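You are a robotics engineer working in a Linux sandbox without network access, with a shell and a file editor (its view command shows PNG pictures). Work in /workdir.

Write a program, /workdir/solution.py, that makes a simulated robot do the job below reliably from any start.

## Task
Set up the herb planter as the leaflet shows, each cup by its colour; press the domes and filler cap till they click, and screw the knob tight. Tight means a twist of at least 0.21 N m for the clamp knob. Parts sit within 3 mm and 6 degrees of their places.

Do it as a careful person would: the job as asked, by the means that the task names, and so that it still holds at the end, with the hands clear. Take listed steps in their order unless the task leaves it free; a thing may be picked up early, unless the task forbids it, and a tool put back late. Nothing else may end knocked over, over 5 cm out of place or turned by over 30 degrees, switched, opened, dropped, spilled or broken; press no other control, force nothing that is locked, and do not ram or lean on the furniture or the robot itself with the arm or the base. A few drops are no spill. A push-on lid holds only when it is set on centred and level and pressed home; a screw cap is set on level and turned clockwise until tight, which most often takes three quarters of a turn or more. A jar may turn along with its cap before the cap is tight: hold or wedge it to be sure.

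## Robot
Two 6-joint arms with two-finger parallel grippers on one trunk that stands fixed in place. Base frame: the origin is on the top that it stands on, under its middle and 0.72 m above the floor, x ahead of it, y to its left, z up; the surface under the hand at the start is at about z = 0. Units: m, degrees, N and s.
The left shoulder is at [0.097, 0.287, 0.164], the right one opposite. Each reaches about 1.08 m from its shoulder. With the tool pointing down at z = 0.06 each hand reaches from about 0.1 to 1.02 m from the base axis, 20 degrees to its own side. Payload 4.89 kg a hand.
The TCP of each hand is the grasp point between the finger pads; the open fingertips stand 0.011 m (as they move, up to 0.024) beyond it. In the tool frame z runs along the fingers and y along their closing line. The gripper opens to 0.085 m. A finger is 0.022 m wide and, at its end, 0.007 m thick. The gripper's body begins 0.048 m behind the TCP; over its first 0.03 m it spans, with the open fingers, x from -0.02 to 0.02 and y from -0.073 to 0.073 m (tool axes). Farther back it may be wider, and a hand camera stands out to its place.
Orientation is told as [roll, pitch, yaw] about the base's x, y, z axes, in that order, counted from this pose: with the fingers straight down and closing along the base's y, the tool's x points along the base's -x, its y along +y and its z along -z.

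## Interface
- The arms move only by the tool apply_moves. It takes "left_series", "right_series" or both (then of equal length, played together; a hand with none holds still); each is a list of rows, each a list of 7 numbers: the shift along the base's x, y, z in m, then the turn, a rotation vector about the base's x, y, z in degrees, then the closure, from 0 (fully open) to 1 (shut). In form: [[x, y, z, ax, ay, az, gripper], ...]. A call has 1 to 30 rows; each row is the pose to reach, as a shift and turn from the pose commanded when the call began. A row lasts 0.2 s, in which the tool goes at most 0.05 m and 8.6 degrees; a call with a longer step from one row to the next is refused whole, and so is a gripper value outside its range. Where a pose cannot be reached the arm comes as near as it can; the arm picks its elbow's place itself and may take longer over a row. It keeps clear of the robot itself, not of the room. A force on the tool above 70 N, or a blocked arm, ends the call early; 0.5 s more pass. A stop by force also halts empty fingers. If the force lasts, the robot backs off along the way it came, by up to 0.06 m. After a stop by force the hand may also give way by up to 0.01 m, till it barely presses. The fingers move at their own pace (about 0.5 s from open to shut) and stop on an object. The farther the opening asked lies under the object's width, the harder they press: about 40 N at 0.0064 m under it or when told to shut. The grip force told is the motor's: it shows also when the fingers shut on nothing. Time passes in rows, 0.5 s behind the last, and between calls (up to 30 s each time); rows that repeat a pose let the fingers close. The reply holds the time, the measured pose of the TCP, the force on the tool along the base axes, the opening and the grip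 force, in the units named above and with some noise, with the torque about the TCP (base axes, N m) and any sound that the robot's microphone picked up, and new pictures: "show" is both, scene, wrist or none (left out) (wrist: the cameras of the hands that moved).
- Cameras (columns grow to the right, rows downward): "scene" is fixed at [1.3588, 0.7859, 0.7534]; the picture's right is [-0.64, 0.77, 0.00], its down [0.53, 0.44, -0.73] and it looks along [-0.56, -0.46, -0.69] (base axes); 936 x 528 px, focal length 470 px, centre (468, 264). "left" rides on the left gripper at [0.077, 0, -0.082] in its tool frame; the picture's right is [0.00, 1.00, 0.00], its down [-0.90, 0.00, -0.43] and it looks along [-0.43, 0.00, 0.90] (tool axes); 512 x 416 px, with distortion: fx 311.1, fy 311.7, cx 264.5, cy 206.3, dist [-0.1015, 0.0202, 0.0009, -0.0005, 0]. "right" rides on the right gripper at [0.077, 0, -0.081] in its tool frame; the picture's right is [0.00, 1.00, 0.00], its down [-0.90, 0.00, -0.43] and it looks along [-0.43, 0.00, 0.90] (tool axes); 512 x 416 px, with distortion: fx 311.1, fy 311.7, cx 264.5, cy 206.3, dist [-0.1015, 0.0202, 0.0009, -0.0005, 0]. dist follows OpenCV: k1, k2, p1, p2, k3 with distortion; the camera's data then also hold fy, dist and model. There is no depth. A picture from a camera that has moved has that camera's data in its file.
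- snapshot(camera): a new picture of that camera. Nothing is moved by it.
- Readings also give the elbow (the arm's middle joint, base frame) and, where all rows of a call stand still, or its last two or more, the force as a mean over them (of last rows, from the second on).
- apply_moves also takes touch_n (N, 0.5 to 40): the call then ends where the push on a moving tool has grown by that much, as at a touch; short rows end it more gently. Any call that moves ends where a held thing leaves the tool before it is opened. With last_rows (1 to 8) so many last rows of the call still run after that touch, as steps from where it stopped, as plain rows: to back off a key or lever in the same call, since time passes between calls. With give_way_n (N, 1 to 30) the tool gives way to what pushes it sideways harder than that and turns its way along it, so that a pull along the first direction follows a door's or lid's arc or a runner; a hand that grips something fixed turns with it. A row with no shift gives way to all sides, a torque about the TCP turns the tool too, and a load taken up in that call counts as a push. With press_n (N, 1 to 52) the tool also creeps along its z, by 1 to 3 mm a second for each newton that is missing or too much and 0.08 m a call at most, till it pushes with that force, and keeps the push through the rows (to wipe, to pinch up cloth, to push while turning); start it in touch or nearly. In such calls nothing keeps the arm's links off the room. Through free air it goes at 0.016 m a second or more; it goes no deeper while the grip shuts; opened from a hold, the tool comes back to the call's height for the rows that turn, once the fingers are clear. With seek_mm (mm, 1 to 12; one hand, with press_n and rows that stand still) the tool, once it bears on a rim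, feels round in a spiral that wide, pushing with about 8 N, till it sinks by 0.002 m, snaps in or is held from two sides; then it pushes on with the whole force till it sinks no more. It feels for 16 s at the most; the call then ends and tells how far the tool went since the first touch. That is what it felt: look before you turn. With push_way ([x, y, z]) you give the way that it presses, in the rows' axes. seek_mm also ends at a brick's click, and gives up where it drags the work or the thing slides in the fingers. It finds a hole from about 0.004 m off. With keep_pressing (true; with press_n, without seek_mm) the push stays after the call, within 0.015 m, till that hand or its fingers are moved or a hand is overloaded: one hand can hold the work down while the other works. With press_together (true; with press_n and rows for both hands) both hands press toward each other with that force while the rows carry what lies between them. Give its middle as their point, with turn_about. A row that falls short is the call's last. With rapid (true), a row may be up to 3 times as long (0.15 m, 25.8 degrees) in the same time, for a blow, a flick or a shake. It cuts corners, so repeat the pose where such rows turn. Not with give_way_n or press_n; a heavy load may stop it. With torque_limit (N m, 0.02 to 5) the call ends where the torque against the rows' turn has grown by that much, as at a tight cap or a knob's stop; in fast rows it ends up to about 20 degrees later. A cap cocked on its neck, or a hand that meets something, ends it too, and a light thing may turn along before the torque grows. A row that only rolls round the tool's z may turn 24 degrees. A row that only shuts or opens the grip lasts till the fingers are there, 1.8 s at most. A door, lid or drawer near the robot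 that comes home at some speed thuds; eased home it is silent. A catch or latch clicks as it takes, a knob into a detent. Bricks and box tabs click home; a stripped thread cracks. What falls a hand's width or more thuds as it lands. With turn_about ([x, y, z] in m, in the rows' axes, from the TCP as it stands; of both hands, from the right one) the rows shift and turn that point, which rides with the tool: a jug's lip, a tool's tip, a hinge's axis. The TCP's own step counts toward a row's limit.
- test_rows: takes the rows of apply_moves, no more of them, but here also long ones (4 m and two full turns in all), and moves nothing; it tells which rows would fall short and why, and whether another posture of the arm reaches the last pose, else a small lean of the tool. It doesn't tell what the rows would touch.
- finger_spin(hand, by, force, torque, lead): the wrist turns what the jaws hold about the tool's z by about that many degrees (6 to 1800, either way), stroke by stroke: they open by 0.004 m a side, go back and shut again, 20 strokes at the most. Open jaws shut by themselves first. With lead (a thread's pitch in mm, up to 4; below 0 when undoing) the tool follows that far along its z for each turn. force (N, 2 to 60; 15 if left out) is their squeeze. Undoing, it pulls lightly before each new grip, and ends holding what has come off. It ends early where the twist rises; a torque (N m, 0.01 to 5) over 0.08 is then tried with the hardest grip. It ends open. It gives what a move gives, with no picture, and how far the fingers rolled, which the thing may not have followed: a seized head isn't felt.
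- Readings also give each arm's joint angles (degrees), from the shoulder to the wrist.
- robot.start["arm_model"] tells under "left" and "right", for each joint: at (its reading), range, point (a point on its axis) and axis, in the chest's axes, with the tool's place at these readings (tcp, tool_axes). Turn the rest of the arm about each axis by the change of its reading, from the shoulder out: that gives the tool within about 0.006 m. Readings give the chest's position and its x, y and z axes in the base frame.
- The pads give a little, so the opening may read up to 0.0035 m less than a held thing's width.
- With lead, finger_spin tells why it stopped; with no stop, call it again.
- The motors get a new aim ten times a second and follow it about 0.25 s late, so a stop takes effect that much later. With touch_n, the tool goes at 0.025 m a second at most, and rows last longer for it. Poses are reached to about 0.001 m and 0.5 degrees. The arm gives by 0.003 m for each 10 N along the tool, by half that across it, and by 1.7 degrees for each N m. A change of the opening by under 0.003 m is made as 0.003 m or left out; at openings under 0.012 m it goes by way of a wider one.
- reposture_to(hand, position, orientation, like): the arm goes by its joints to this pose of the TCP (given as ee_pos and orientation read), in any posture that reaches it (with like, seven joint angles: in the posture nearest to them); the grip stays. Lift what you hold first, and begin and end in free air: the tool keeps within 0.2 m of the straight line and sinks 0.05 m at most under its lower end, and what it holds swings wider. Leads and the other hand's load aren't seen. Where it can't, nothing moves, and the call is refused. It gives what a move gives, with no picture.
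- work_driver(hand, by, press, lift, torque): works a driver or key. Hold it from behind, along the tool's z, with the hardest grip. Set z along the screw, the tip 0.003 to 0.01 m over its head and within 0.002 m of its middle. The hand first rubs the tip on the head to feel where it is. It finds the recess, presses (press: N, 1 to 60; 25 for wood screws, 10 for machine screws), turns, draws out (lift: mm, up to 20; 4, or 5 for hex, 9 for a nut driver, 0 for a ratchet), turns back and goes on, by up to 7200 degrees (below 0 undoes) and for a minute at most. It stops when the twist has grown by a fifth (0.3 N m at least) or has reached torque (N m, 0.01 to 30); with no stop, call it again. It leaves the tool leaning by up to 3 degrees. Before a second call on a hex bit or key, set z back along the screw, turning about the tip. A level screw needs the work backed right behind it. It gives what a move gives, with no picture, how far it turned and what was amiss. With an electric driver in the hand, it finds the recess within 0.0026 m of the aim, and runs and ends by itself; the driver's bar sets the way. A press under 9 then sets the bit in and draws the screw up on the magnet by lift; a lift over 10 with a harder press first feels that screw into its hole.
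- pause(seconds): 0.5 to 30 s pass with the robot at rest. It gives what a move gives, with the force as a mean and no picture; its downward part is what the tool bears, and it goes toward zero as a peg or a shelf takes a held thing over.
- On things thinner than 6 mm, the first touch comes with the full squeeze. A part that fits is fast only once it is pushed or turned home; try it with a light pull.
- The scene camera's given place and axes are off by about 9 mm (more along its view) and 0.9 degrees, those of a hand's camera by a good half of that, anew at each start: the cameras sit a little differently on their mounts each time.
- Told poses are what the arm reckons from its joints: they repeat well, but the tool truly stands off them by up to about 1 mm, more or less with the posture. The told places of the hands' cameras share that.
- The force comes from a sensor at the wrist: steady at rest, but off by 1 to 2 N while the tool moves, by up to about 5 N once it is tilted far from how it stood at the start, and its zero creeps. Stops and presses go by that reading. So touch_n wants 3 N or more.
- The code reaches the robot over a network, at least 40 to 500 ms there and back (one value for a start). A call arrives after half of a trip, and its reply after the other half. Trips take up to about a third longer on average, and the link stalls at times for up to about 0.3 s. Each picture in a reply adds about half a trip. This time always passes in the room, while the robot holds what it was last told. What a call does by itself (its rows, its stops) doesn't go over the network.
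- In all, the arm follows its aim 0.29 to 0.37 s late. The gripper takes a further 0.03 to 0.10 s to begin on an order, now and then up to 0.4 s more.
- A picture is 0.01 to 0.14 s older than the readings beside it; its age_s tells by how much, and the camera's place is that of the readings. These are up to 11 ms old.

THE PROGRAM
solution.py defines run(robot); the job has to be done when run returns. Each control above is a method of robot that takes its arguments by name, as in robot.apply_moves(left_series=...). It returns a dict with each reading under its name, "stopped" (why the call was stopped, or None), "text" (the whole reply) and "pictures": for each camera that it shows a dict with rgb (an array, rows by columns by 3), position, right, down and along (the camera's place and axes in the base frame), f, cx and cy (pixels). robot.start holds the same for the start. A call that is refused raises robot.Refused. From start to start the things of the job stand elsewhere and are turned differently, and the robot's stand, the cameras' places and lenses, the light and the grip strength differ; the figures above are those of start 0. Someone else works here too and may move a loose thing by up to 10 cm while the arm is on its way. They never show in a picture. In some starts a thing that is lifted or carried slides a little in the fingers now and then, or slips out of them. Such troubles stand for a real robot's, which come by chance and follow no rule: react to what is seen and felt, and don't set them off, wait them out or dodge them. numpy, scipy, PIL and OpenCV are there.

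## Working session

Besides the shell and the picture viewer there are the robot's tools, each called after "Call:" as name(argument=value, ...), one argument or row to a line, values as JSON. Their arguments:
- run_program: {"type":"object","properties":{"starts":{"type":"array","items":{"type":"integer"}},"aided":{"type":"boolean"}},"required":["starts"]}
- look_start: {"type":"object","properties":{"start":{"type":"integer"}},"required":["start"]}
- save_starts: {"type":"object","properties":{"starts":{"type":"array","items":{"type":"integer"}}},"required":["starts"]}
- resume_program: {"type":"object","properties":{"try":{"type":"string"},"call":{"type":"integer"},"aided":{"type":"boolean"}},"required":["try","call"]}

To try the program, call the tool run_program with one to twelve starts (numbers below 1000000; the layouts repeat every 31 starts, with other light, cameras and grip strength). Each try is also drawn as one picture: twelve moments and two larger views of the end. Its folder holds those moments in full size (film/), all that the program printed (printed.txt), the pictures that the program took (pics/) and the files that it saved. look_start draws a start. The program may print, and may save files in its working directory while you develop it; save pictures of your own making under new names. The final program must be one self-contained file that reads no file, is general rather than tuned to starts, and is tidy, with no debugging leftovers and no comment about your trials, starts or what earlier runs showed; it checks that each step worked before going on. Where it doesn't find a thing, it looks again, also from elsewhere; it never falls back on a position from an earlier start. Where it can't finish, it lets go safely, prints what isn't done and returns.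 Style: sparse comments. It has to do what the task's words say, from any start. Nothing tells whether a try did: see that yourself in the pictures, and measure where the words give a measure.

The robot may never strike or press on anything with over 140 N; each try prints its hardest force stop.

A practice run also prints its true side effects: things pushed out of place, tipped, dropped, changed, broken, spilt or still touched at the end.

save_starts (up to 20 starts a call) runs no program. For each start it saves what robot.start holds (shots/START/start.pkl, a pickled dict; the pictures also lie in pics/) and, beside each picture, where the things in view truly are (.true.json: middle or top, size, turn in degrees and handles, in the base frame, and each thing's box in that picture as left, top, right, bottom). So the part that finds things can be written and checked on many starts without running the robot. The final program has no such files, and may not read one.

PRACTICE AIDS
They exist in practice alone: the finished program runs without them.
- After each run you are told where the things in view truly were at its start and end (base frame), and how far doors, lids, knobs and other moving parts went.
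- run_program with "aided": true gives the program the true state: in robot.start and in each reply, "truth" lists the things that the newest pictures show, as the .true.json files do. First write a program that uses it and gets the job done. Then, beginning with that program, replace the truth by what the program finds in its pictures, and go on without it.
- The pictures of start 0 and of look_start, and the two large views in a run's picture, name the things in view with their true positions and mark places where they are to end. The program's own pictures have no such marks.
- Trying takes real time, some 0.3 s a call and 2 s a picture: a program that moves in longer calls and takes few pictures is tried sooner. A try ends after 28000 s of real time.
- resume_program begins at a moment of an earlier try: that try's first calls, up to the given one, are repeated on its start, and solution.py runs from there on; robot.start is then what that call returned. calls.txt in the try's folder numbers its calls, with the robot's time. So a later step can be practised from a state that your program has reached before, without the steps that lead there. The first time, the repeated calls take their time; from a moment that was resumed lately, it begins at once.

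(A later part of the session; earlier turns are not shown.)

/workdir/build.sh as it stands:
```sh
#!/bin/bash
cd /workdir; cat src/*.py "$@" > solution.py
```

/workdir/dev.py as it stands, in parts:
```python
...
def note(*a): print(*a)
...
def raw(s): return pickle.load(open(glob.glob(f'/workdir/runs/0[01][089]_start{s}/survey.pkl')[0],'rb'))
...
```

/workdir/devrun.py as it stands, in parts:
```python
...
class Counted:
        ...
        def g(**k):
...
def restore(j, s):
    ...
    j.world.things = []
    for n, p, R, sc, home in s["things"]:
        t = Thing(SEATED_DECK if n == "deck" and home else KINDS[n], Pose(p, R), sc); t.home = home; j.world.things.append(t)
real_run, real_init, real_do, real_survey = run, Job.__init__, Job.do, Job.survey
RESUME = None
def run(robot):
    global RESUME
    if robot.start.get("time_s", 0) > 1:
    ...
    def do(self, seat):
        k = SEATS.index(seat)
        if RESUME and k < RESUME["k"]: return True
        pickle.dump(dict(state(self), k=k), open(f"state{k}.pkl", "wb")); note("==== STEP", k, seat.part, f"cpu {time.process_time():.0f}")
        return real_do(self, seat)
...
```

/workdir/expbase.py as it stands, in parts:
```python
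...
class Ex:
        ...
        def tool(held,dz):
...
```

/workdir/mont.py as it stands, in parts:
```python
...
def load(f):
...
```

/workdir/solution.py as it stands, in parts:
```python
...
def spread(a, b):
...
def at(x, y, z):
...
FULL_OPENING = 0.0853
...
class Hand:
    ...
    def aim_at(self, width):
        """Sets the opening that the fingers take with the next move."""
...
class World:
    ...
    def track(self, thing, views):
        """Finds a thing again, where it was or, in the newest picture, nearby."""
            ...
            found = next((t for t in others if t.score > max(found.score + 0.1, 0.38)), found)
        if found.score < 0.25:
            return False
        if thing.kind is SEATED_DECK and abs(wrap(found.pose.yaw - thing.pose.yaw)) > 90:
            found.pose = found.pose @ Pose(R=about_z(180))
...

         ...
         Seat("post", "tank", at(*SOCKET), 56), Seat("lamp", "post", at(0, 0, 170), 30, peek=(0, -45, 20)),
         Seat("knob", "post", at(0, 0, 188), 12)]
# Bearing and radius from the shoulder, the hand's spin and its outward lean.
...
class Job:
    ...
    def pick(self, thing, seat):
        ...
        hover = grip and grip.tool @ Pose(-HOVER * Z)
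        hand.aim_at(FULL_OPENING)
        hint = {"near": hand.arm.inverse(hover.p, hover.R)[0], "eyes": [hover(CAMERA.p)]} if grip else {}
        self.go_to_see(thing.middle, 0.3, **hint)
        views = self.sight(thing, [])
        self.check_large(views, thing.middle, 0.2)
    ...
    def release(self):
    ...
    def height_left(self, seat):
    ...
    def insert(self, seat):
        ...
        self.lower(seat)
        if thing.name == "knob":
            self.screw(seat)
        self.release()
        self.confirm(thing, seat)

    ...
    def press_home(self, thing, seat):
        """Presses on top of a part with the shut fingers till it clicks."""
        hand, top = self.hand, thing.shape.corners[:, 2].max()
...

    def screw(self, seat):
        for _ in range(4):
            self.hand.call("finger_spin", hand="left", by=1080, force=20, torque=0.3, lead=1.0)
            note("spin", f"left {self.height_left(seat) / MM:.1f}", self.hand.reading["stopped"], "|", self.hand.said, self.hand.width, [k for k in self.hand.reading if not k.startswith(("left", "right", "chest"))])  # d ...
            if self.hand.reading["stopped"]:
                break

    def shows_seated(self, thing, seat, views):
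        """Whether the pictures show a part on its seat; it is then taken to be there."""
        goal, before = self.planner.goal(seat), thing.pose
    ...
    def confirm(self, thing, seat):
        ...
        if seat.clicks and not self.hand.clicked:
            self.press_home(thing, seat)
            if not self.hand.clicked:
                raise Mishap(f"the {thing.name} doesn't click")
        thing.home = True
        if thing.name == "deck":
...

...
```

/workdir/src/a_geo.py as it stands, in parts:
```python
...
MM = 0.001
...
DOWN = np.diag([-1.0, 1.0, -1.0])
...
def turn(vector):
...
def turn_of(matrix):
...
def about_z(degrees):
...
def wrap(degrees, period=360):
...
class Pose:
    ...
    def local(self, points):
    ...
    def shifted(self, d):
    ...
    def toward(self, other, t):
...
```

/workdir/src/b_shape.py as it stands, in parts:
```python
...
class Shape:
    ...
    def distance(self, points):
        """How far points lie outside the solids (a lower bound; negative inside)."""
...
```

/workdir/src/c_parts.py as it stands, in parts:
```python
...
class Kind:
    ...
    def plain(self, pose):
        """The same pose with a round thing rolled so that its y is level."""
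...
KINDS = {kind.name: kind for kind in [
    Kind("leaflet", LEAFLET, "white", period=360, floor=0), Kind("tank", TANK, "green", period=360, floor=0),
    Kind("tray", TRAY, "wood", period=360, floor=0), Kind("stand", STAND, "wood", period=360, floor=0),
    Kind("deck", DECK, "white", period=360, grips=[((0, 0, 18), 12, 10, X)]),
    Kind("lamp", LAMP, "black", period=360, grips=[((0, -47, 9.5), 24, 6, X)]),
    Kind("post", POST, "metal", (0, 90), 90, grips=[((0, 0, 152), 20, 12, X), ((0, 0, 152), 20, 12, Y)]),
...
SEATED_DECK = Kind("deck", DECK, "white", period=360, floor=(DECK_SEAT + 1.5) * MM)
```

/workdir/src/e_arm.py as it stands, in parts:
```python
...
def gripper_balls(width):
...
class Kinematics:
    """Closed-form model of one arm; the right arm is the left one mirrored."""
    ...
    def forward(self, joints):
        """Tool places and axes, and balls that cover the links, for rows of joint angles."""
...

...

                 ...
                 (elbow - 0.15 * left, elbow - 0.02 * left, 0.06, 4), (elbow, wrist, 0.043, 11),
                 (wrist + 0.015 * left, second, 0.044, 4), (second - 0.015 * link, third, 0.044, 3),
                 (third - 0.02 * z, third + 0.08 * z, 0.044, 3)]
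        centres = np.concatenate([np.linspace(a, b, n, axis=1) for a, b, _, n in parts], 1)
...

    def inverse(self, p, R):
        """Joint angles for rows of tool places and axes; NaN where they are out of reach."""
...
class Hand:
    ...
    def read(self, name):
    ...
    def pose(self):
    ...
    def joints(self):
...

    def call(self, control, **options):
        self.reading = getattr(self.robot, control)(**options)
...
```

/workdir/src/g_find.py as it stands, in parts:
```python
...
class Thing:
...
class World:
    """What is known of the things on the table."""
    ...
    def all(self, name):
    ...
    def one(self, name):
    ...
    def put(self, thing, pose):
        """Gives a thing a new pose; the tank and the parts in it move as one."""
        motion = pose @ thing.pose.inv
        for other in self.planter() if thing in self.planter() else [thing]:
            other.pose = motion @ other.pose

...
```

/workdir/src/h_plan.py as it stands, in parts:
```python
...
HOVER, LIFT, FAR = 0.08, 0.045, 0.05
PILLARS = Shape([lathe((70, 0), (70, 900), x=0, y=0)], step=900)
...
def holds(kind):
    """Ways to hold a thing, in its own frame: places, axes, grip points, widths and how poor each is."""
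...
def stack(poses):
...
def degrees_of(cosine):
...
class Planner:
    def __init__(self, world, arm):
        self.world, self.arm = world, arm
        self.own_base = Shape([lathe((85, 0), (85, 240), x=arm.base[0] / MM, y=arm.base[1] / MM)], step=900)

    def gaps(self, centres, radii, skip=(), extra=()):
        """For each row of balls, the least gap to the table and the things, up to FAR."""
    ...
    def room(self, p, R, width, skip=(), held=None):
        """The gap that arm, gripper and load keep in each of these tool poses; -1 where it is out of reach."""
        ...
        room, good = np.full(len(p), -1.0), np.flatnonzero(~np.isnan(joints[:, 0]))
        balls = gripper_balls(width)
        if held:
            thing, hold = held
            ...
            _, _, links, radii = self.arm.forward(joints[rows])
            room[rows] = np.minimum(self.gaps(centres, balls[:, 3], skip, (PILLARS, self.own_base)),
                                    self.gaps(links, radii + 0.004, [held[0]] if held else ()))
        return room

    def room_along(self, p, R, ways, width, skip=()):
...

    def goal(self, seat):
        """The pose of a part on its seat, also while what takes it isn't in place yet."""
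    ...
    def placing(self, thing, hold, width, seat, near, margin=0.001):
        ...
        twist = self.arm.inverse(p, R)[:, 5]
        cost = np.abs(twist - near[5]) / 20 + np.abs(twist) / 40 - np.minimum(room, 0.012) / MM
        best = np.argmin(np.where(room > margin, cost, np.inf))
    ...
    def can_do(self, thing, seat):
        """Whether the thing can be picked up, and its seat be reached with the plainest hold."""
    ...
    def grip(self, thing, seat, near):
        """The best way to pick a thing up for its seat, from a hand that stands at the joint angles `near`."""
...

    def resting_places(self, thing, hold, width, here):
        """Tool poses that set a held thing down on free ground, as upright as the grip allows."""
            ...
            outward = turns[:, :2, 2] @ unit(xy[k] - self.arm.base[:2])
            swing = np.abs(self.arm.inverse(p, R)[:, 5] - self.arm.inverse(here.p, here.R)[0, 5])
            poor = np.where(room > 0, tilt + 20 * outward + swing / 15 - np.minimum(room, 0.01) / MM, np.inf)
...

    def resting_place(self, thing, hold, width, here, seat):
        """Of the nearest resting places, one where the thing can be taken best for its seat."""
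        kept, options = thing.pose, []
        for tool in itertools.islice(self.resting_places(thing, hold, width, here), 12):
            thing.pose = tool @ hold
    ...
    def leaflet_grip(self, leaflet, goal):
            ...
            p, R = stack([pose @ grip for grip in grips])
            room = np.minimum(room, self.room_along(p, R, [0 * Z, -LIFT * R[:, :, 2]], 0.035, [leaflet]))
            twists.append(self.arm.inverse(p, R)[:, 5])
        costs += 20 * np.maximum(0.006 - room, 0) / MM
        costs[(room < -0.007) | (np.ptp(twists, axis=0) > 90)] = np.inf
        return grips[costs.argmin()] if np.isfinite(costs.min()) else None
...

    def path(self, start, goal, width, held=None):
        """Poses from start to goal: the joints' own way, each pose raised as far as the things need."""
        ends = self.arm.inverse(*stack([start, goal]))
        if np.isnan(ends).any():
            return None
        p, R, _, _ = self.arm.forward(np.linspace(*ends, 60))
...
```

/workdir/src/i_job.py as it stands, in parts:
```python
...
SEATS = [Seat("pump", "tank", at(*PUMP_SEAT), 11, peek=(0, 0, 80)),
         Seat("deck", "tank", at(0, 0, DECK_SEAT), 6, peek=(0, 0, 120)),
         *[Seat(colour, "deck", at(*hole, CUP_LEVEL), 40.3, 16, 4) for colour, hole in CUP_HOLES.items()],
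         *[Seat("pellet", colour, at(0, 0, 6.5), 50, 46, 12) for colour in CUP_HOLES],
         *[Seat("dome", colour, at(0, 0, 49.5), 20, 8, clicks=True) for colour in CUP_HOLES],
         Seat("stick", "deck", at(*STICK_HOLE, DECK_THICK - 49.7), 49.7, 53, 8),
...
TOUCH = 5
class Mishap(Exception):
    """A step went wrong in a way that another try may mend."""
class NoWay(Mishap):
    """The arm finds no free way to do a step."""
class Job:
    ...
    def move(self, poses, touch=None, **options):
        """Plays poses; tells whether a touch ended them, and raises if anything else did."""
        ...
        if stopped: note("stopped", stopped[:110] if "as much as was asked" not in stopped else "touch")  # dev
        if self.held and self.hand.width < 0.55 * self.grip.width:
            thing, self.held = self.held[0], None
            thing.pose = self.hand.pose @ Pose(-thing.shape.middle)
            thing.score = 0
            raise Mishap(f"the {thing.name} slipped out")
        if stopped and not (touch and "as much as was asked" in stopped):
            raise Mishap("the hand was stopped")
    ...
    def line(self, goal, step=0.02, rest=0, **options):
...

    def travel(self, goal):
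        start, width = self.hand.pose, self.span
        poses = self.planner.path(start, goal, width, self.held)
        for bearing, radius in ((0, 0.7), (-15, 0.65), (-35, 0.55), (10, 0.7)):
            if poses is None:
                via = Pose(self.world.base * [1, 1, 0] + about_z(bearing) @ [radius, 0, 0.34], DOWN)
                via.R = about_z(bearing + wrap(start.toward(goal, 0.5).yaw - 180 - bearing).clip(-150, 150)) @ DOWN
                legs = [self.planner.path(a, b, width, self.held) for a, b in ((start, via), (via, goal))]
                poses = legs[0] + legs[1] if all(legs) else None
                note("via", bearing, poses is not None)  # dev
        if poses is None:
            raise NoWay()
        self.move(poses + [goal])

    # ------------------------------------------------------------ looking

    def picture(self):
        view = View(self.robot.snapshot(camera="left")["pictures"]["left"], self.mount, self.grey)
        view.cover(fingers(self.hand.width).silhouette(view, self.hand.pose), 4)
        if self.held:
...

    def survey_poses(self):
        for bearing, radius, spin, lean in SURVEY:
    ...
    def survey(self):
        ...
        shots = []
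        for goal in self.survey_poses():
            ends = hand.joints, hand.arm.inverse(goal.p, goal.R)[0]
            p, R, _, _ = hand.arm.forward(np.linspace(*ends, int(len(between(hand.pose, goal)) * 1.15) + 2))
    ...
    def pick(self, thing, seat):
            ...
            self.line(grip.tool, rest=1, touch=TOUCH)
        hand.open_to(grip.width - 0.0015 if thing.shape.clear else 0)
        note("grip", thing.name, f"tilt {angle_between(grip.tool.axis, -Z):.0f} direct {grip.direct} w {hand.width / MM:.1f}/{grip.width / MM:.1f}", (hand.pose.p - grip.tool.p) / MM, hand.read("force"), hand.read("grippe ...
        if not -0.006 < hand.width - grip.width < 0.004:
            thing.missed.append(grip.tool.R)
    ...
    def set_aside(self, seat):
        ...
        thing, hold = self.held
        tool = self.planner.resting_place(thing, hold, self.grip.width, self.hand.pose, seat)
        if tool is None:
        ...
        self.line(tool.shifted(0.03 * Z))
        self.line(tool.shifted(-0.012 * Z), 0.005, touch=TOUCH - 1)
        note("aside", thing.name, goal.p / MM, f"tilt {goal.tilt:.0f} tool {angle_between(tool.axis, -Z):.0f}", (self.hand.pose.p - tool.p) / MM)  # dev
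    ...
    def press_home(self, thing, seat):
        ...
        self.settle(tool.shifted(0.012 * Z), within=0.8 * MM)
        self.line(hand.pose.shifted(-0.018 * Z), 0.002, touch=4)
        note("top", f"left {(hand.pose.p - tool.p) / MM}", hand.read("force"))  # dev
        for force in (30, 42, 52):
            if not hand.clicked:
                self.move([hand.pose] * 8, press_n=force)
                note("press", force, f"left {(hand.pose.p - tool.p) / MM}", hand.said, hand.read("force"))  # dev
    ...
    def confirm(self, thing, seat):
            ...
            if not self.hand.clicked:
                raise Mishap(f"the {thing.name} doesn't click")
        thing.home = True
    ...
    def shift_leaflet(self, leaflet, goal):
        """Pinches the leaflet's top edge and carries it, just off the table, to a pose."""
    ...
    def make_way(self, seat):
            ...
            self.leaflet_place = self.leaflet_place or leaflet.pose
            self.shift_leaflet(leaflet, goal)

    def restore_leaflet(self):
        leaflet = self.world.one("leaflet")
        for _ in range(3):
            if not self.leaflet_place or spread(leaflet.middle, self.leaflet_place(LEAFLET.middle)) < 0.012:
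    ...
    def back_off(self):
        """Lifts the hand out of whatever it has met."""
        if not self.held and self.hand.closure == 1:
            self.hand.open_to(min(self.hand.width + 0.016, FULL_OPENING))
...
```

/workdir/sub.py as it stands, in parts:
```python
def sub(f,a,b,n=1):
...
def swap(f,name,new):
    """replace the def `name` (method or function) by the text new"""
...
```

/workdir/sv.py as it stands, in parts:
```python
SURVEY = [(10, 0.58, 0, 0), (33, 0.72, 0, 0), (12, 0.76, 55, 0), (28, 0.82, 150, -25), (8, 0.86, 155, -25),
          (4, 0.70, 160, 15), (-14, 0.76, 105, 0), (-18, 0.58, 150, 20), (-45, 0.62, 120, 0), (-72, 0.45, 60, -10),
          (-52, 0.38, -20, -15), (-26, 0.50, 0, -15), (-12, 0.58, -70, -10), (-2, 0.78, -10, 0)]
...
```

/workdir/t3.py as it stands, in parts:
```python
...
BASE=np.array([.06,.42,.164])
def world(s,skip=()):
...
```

```bash
cd /workdir && cat lk.py; ls runs/013_start22/looks | tail -15 | head -5; cat > v/t23.py <<'EOF'
exec(open('tplan.py').read().split("if __name__")[0])
np.set_printoptions(precision=0,suppress=True)
def from_state(st):
    W=World(BASE); W.edges=st['edges']
    for n,p,R,sc,home in st['things']:
        t=Thing(SEATED_DECK if n=='deck' and home else KINDS[n],Pose(p,R),sc); t.home=home; W.things.append(t)
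    arm=Kinematics(raw(5)['start'],'left'); return W,arm,Planner(W,arm)
def why(P,T,width,skip=()):
    q=P.arm.inverse(T.p,T.R)
    if np.isnan(q[0,0]): return 'IK'
    b=gripper_balls(width); _,_,l,r=P.arm.forward(q); c=np.vstack([T(b[:,:3]),l[0]]); r=np.r_[b[:,3],r+.004]; out=[]
    for t in P.world.things+[None]:
        if t in skip: continue
        d=(t.kind.body.distance(t.pose.local(c)) if t else c[:,2])-r; k=d.argmin()
        out.append((round(float(d[k])*1e3,1),t.name if t else 'table',f'g{k}' if k<len(b) else f'l{k-len(b)}'))
    return sorted(out)[:4],q[0]
if __name__=='__main__':
  for f in sys.argv[1:]:
    d=pickle.load(open(f,'rb')); W,arm,P=from_state(d['state']); T=Pose(d['ee'],d['R']); print(f,T.p/MM,T.axis*100)
    held=[W.things[d['state']['held'][0]]] if d['state']['held'] else []
    for dz in (0,-.04): print('  ',why(P,T.shifted(dz*Z),d['w'],held))
EOF
python v/t23.py runs/013_start22/looks/347.pkl runs/013_start5/looks/040.pkl
```

```text
exec(open('dev.py').read())
def load_look(run,n):
    d=pickle.load(open(f'runs/{run}/looks/{n:03d}.pkl','rb')); s=d['state']
    v=View(d['pic'],Pose(*s['mount']),s['grey']); T=Pose(d['ee'],d['R']); v.cover(fingers(d['w']).silhouette(v,T),4)
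    W=World(np.array([.06,.42,.164])); W.edges=s['edges']
    for nm,p,R,sc,home in s['things']:
        t=Thing(SEATED_DECK if nm=='deck' and home else KINDS[nm],Pose(p,R),sc); t.home=home; W.things.append(t)
    held=None
    if s['held']: held=(W.things[s['held'][0]],Pose(*s['held'][1])); held[0].pose=T@held[1]
    return v,W,T,held
def looks(run): return sorted(int(os.path.basename(f)[:-4]) for f in glob.glob(f'runs/{run}/looks/*.pkl'))
if __name__=='__main__':
    ims=[];lab=[]; zoom=float(sys.argv[1]); cols=int(sys.argv[2])
    for a in sys.argv[3:]:
        run,ns,*names=a.split(':')
        for n in ns.split(','):
            n=min(looks(run),key=lambda k:abs(k-int(n))); v,W,T,held=load_look(run,n)
            items=[(t.shape,t.pose) for t in W.things if (t.name in names[0].split(',') if names else True) and v.shows(t.pose(t.shape.outline)).mean()>.05]
            ims.append(draw(v,items,zoom=zoom,crop=False)); lab.append(f'{run[-7:]} {n}')
    mont('v/m.png',ims,cols,1,lab)
338.pkl
340.pkl
347.pkl
352.pkl
357.pkl
runs/013_start22/looks/347.pkl [728. 301.  65.] [ 53.  30. -79.]
   ([(33.8, 'tank', 'g55'), (37.9, 'stick', 'g36'), (38.6, 'deck', 'g55'), (41.8, 'table', 'g36')], array([  6.,  34., 109., 175., 111.,  30.]))
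   ([(1.8, 'table', 'g36'), (4.1, 'pellet', 'l36'), (8.2, 'dome', 'l33'), (12.0, 'pellet', 'l33')], array([  6.,  38., 109., 180., 111.,  30.]))
runs/013_start5/looks/040.pkl [672. 179.  78.] [ 71.   1. -71.]
   ([(34.2, 'tank', 'g20'), (40.3, 'yellow', 'g23'), (55.9, 'table', 'g26'), (56.9, 'dome', 'g5')], array([  13.,   32.,  119.,  196.,  100., -171.]))
   ([(5.3, 'tank', 'l36'), (15.9, 'table', 'g26'), (36.1, 'yellow', 'g23'), (40.7, 'dome', 'g10')], array([  13.,   38.,  119.,  201.,  100., -171.]))
```

View /workdir/runs/013_start22/film.png

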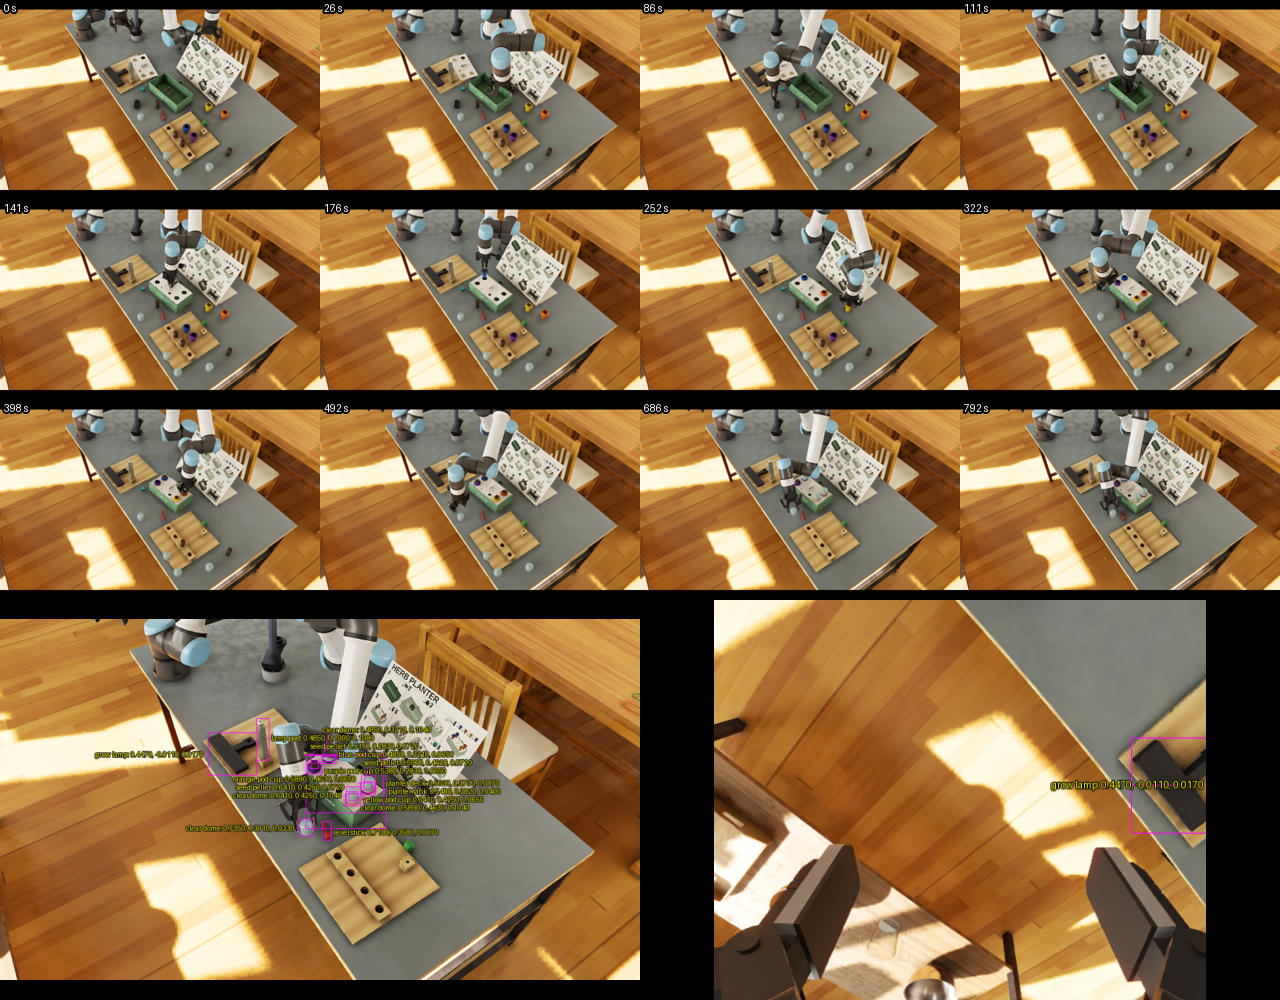

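```bash
cd /workdir && cat > v/t24.py <<'EOF'
exec(open('v/t23.py').read().split("if __name__")[0])
d=pickle.load(open('runs/013_start5/looks/435.pkl','rb')); W,arm,P=from_state(d['state']); T=Pose(d['ee'],d['R']); print(T.p/MM,T.R*100)
t=W.one('cap'); print(t.middle/MM,t.pose.axis*100); g=P.grip(t,SEATS[15],arm.inverse(T.p,T.R)[0]); print(g.tool.p/MM,g.tool.R*100,g.cost,g.opening)
for b in (0,.005,.01,.02): print(why(P,g.tool@Pose(-b*Z),g.opening,[t]))
EOF
python v/t24.py; sed -n 433,440p runs/013_start5/calls.txt; python lk.py 1.2 3 013_start5:433,435,440
```

```text
433 759.5 s snapshot
434 762.3 s apply_moves
435 762.4 s snapshot
436 763.7 s apply_moves
437 767.8 s apply_moves
438 769.9 s apply_moves
439 772.8 s apply_moves
440 772.9 s snapshotTraceback (most recent call last):
  File "/workdir/v/t24.py", line 1, in <module>
    exec(open('v/t23.py').read().split("if __name__")[0])
    ~~~~^^^^^^^^^^^^^^^^^^^^^^^^^^^^^^^^^^^^^^^^^^^^^^^^^
  File "<string>", line 1
    exec(open('tplan.py').read().split("
                                       ^
SyntaxError: unterminated string literal (detected at line 1)
```

View /workdir/v/m.png

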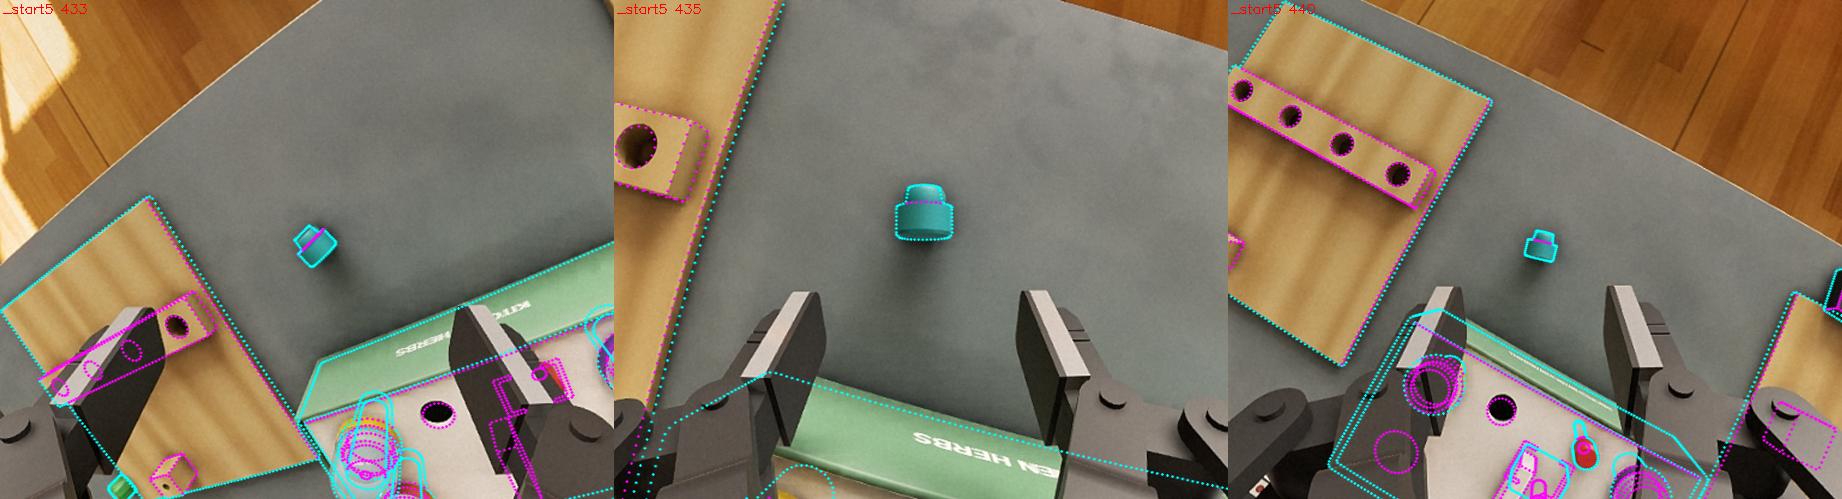

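```bash
cd /workdir && cat > pl.py <<'EOF'
exec(open('t3.py').read())
import time
np.set_printoptions(precision=0,suppress=True)
ARM=Kinematics(raw(5)['start'],'left')
def from_state(st):
    W=World(BASE); W.edges=st['edges']
    for n,p,R,sc,home in st['things']:
        t=Thing(SEATED_DECK if n=='deck' and home else KINDS[n],Pose(p,turn(turn_of(R))),sc); t.home=home; W.things.append(t)
    return W,Planner(W,ARM)
def at_look(run,n):
    d=pickle.load(open(f'runs/{run}/looks/{n:03d}.pkl','rb')); W,P=from_state(d['state']); h=d['state']['held']
    return W,P,Pose(d['ee'],d['R']),d['w'],h and (W.things[h[0]],Pose(*h[1]))
def why(P,T,width,skip=()):
    q=P.arm.inverse(T.p,T.R)
    if np.isnan(q[0,0]): return 'IK'
    b=gripper_balls(width); _,_,l,r=P.arm.forward(q); c=np.vstack([T(b[:,:3]),l[0]]); r=np.r_[b[:,3],r+.004]; out=[]
    for t in P.world.things+[None]:
        if t in skip: continue
        d=(t.kind.body.distance(t.pose.local(c)) if t else c[:,2])-r; k=d.argmin()
        out.append((round(float(d[k])*1e3,1),t.name if t else 'table',f'g{k}' if k<len(b) else f'l{k-len(b)}'))
    return sorted(out)[:3],q[0]
EOF
cat > v/t24.py <<'EOF'
exec(open('pl.py').read())
W,P,T,w,h=at_look('013_start0',357); print(T.p/MM,why(P,T,w))
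for t in W.all('dome'):
    if not t.home:
        g=P.grip(t,SEATS[12],ARM.inverse(T.p,T.R)[0]); H=g.tool@Pose(-HOVER*Z); print(t.middle/MM,why(P,H,.06),P.path(T,H,.06) is not None)
W,P,T,w,h=at_look('013_start26',384); print(T.p/MM,why(P,T,w))
EOF
python v/t24.py
```

```text
[1002.  472.  199.] IKTraceback (most recent call last):
  File "/workdir/v/t24.py", line 5, in <module>
    g=P.grip(t,SEATS[12],ARM.inverse(T.p,T.R)[0]); H=g.tool@Pose(-HOVER*Z); print(t.middle/MM,why(P,H,.06),P.path(T,H,.06) is not None)
                                                     ^^^^^^
AttributeError: 'NoneType' object has no attribute 'tool'
```

```bash
cd /workdir && python - <<'EOF'
from sub import *
sub('g','''        motion = pose @ thing.pose.inv
''','''        motion = pose @ thing.pose.inv
        motion.R = turn(turn_of(motion.R))
''')
sub('e','''                 (wrist + 0.015 * left, second, 0.044, 4), (second - 0.015 * link, third, 0.044, 3),
                 (third - 0.02 * z, third + 0.08 * z, 0.044, 3)]''','''                 (wrist + 0.025 * left, second, 0.05, 5), (second - 0.03 * link, third, 0.05, 4),
                 (third - 0.03 * z, third + 0.02 * z, 0.05, 2), (third + 0.05 * z, third + 0.08 * z, 0.044, 2)]''')
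# path from measured joints
sub('h','''    def path(self, start, goal, width, held=None):
        """Poses from start to goal: the joints' own way, each pose raised as far as the things need."""
        ends = self.arm.inverse(*stack([start, goal]))
        if np.isnan(ends).any():
''','''    def path(self, start, goal, width, held, joints):
        """Poses from start to goal: the joints' own way, each pose raised as far as the things need."""
        ends = self.arm.inverse(*stack([start, goal]))
        if np.isnan(ends[0, 0]):
            ends[0] = joints
        if np.isnan(ends).any():
''')
swap('i','travel','''
    def travel(self, goal):
        start = self.hand.pose

        def path(a, b):
            return self.planner.path(a, b, self.span, self.held, self.hand.joints)

        poses = path(start, goal)
        for bearing, radius in ((0, 0.7), (-15, 0.65), (-35, 0.55), (10, 0.7)):
            if poses is None:
                spin = wrap(start.toward(goal, 0.5).yaw - 180 - bearing).clip(-150, 150)
                via = self.planner.aloft(bearing, radius, spin)
                legs = path(start, via), path(via, goal)
                poses = legs[0] + legs[1] if all(legs) else None
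                note("via", bearing, poses is not None)  # dev
        if poses is None:
            raise NoWay()
        self.move(poses + [goal])
''')
swap('i','survey_poses','')
sub('i','for goal in self.survey_poses():\n            ends','for goal in (self.planner.aloft(*place) for place in SURVEY):\n            ends')
sub('i','for goal in self.survey_poses():\n            if','for goal in (self.planner.aloft(*place) for place in SURVEY):\n            if')
sub('h','''    def goal(self, seat):''','''    def aloft(self, bearing, radius, spin=0, lean=0):
        """A tool pose high over the table."""
        place = self.arm.base * [1, 1, 0] + about_z(bearing) @ [radius, 0, 0.34 if radius < 0.7 else 0.31]
        return Pose(place, about_z(bearing + spin) @ turn([0, -lean, 0]) @ DOWN)

    def goal(self, seat):''')
sub('i','''        if self.held and self.hand.width < 0.55 * self.grip.width:
            thing, self.held = self.held[0], None
            thing.pose = self.hand.pose @ Pose(-thing.shape.middle)
            thing.score = 0
            raise Mishap(f"the {thing.name} slipped out")
''','''        if self.held and ("left the tool" in (stopped or "") or not self.hand.holds(self.grip.width)):
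            thing, self.held = self.held[0], None
            thing.pose = self.hand.pose @ Pose(-thing.shape.middle)
            thing.score = 0
            raise Mishap(f"the {thing.name} slipped out")
        if stopped and "blocked" in stopped:
            self.planner.blocked.append(self.hand.joints)
''')
sub('e','''    def call(self, control''','''    def holds(self, width):
        return self.width > 0.55 * width and self.read("gripper_force") > 1

    def call(self, control''')
sub('i','grip.width - 0.0015 if thing.shape.clear','grip.width - 0.004 if thing.shape.clear')
sub('i','if not -0.006 < hand.width - grip.width < 0.004:','if not (hand.holds(grip.width) and -0.006 < hand.width - grip.width < 0.004):')
sub('i','if not self.held and self.hand.closure == 1:','if not self.held and self.hand.read("gripper_force") > 1:')
sub('i','tool.shifted(-0.012 * Z), 0.005, touch=TOUCH - 1)','tool.shifted(-0.005 * Z), 0.003, touch=TOUCH - 1)')
sub('h','''        self.world, self.arm = world, arm
''','''        self.world, self.arm = world, arm
        self.blocked, self.leaflet_margin = [], 0.004
''')
sub('h','''            room[rows] = np.minimum(self.gaps(centres, balls[:, 3], skip, (PILLARS, self.own_base)),
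                                    self.gaps(links, radii + 0.004, [held[0]] if held else ()))
        return room
''','''            room[rows] = np.min([self.gaps(centres, balls[:, 3], skip, (PILLARS, self.own_base)),
                                 self.gaps(links, radii + 0.004, leaflets + ([held[0]] if held else [])),
                                 self.gaps(links, radii + self.leaflet_margin, others)], 0)
        for blocked in self.blocked:
            room[good] = np.minimum(room[good], (np.abs(joints[good] - blocked)[:, :5].max(1) - 2) / 300)
        return room
''')
sub('h','''        balls = gripper_balls(width)
        if held:''','''        balls, leaflets = gripper_balls(width), self.world.all("leaflet")
        others = [thing for thing in self.world.things if thing not in leaflets]
        if held:''')
sub('h','[0 * Z, -LIFT * R[:, :, 2]], 0.035, [leaflet]))','[0 * Z, -LIFT * R[:, :, 2]], 0.035))')
sub('h','(room < -0.007)','(room < -0.002)')
sub('h','def resting_places(self, thing, hold, width, here):','def resting_places(self, thing, hold, width, here, near):')
sub('h','self.arm.inverse(here.p, here.R)[0, 5])','near[5])')
sub('h','def resting_place(self, thing, hold, width, here, seat):','def resting_place(self, thing, hold, width, here, near, seat):')
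sub('h','self.resting_places(thing, hold, width, here), 12)','self.resting_places(thing, hold, width, here, near), 12)')
sub('i','self.grip.width, self.hand.pose, seat)','self.grip.width, self.hand.pose, self.hand.joints, seat)')
sub('i','''            self.shift_leaflet(leaflet, goal)

    def restore''','''            self.shift_leaflet(leaflet, goal)
        else:
            self.planner.leaflet_margin = max(self.planner.leaflet_margin - 0.005, -0.011)

    def restore''')
sub('i','''        self.line(hand.pose.shifted(-0.018 * Z), 0.002, touch=4)
        note("top", f"left {(hand.pose.p - tool.p) / MM}", hand.read("force"))  # dev
        for force in (30, 42, 52):
            if not hand.clicked:
''','''        met = self.line(hand.pose.shifted(-0.017 * Z), 0.002, touch=4)
        note("top", f"left {(hand.pose.p - tool.p) / MM}", hand.read("force"))  # dev
        for force in (30, 42, 52):
            if met and not hand.clicked:
''')
sub('i','''                raise Mishap(f"the {thing.name} doesn't click")''','''                thing.score = 0
                raise Mishap(f"the {thing.name} doesn't click")''')
EOF
python v/t21.py 3 5 13 17 18 19 27 28
```

```text
18 [('pump', array([1039.,  668.,   29.]), True), ('pellet', array([885., 783.,  31.]), True)] leaflet [484. 478.   0.] 49 base in leaflet [-320.  283.  164.]
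   b 112 112 112 112 112
   br 112 112 112 112 112
   bl 000 000 001 002 002
   r 112 112 112 112 112
   l 100 000 000 000 000
   grip at start True
19 [('dome', array([1123.,  568.,   18.]), True)] leaflet [434. 450.   0.] 35 base in leaflet [-322.  192.  164.]
   b 110 110 110 110 110
   br 110 110 110 110 110
   bl 000 000 000 010 010
   r 110 110 110 110 110
   l 000 000 000 000 000
   grip at start True
28 [('pellet', array([944., 750.,  31.]), True)] leaflet [454. 496.   0.] 54 base in leaflet [-291.  277.  164.]
   b 001 001 001 001 001
   br 101 101 101 101 101
   bl 001 001 001 001 000
   r 101 101 101 101 101
   l 000 000 000 000 000
   grip at start False
```

```bash
cd /workdir && cat > v/t25.py <<'EOF'
exec(open('pl.py').read())
from collections import Counter
for a in sys.argv[1:]:
    s,name=a.split(':'); W=world(int(s)); P=Planner(W,ARM); seat=next(x for x in SEATS if x.part==name)
    for t in W.all(name):
        if P.can_do(t,seat): continue
        print(s,name,t.middle/MM)
        for m in (-.001,-.006,-.011):
            P.leaflet_margin=m; print('  margin',m,P.can_do(t,seat))
        P.leaflet_margin=.004
        pose=t.kind.plain(t.pose); p,R,pts,w,c=holds(t.kind); p,R=pose(p),pose.R@R; q=ARM.inverse(p,R); ok=np.flatnonzero(~np.isnan(q[:,0])&(degrees_of(-R[:,2,2])<76))
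        res=[]
        for k in ok:
            o=[why(P,Pose(p[k]-b*R[k,:,2]+r*Z,R[k]),w[k]+.008,[t]) for b,r in ((0,0),(HOVER,0),(0,LIFT))]
            if 'IK' in o: continue
            res.append((min(x[0][0] for x in o),round(degrees_of(-R[k,2,2]))))
        print('  ',len(ok),len(res),sorted(res)[::-1][:8])
EOF
python v/t25.py 19:dome 28:pellet
```

```text
19 dome [1123.  568.   18.]
  margin -0.001 False
  margin -0.006 False
  margin -0.011 False
   198 198 [((-11.4, 'tray', 'g55'), 45), ((-12.5, 'purple', 'l37'), 45), ((-12.5, 'purple', 'l37'), 45), ((-12.9, 'purple', 'l37'), 45), ((-12.9, 'purple', 'l37'), 45), ((-13.0, 'leaflet', 'l20'), 45), ((-13.0, 'leaflet', 'l20'), 45), ((-14.6, 'tray', 'g55'), 45)]
```

```bash
cd /workdir && python - <<'EOF'
from sub import *
sub('g','''        if found.score < 0.25:
            return False
''','''        twins = [t for t in self.all(thing.name) if t is not thing and spread(t.middle, found.middle) < 0.015]
        if found.score < 0.25 or twins:
            return False
''')
sub('i','''        hand.aim_at(FULL_OPENING)

    def screw''','''        hand.aim_at(FULL_OPENING)
        return met

    def screw''')
sub('i','"""Presses on top of a part with the shut fingers till it clicks."""','"""Presses on top of a part with the shut fingers till it clicks; tells whether they met it."""')
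sub('i','''            self.press_home(thing, seat)
            if not self.hand.clicked:
                thing.score = 0
''','''            thing.score *= self.press_home(thing, seat)
            if not self.hand.clicked:
''')
sub('i','at(0, 0, 188), 12)','at(0, 0, 188), 12, drop=12)')
sub('i','''        if thing.name == "knob":
            self.screw(seat)
        self.release()
''','''        if thing.name == "knob":
            self.screw(seat)
        self.release()
''')
swap('i','screw','''
    def screw(self, seat):
        for _ in range(8):
            self.hand.call("finger_spin", hand="left", by=360, force=20, torque=0.3, lead=1.0)
            note("spin", f"left {self.height_left(seat) / MM:.1f}", self.hand.reading["stopped"], "|", self.hand.said, self.hand.width, self.hand.read("moment") * 100, self.hand.read("force"), {k: v for k, v in self.hand.reading.items() if not k.startswith(("left", "right", "chest", "text", "pictures"))})  # dev
            self.robot.snapshot(camera="left")  # dev
            if self.hand.reading["stopped"]:
                break
''')
sub('devrun.py','''        if RESUME and k < RESUME["k"]: return True
''','''        if RESUME and k < RESUME["k"] or ONLY and k not in ONLY: return True
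''')
sub('devrun.py','RESUME = None\n','RESUME = None\nONLY = [1, 14, 15, 16, 17, 18]\n')
sub('devrun.py','Pose(p, R), sc); t.home','Pose(p, turn(turn_of(R))), sc); t.home')
EOF
./build.sh devrun.py && python -c "import ast;ast.parse(open('solution.py').read())"
```

```text
(no output)
```

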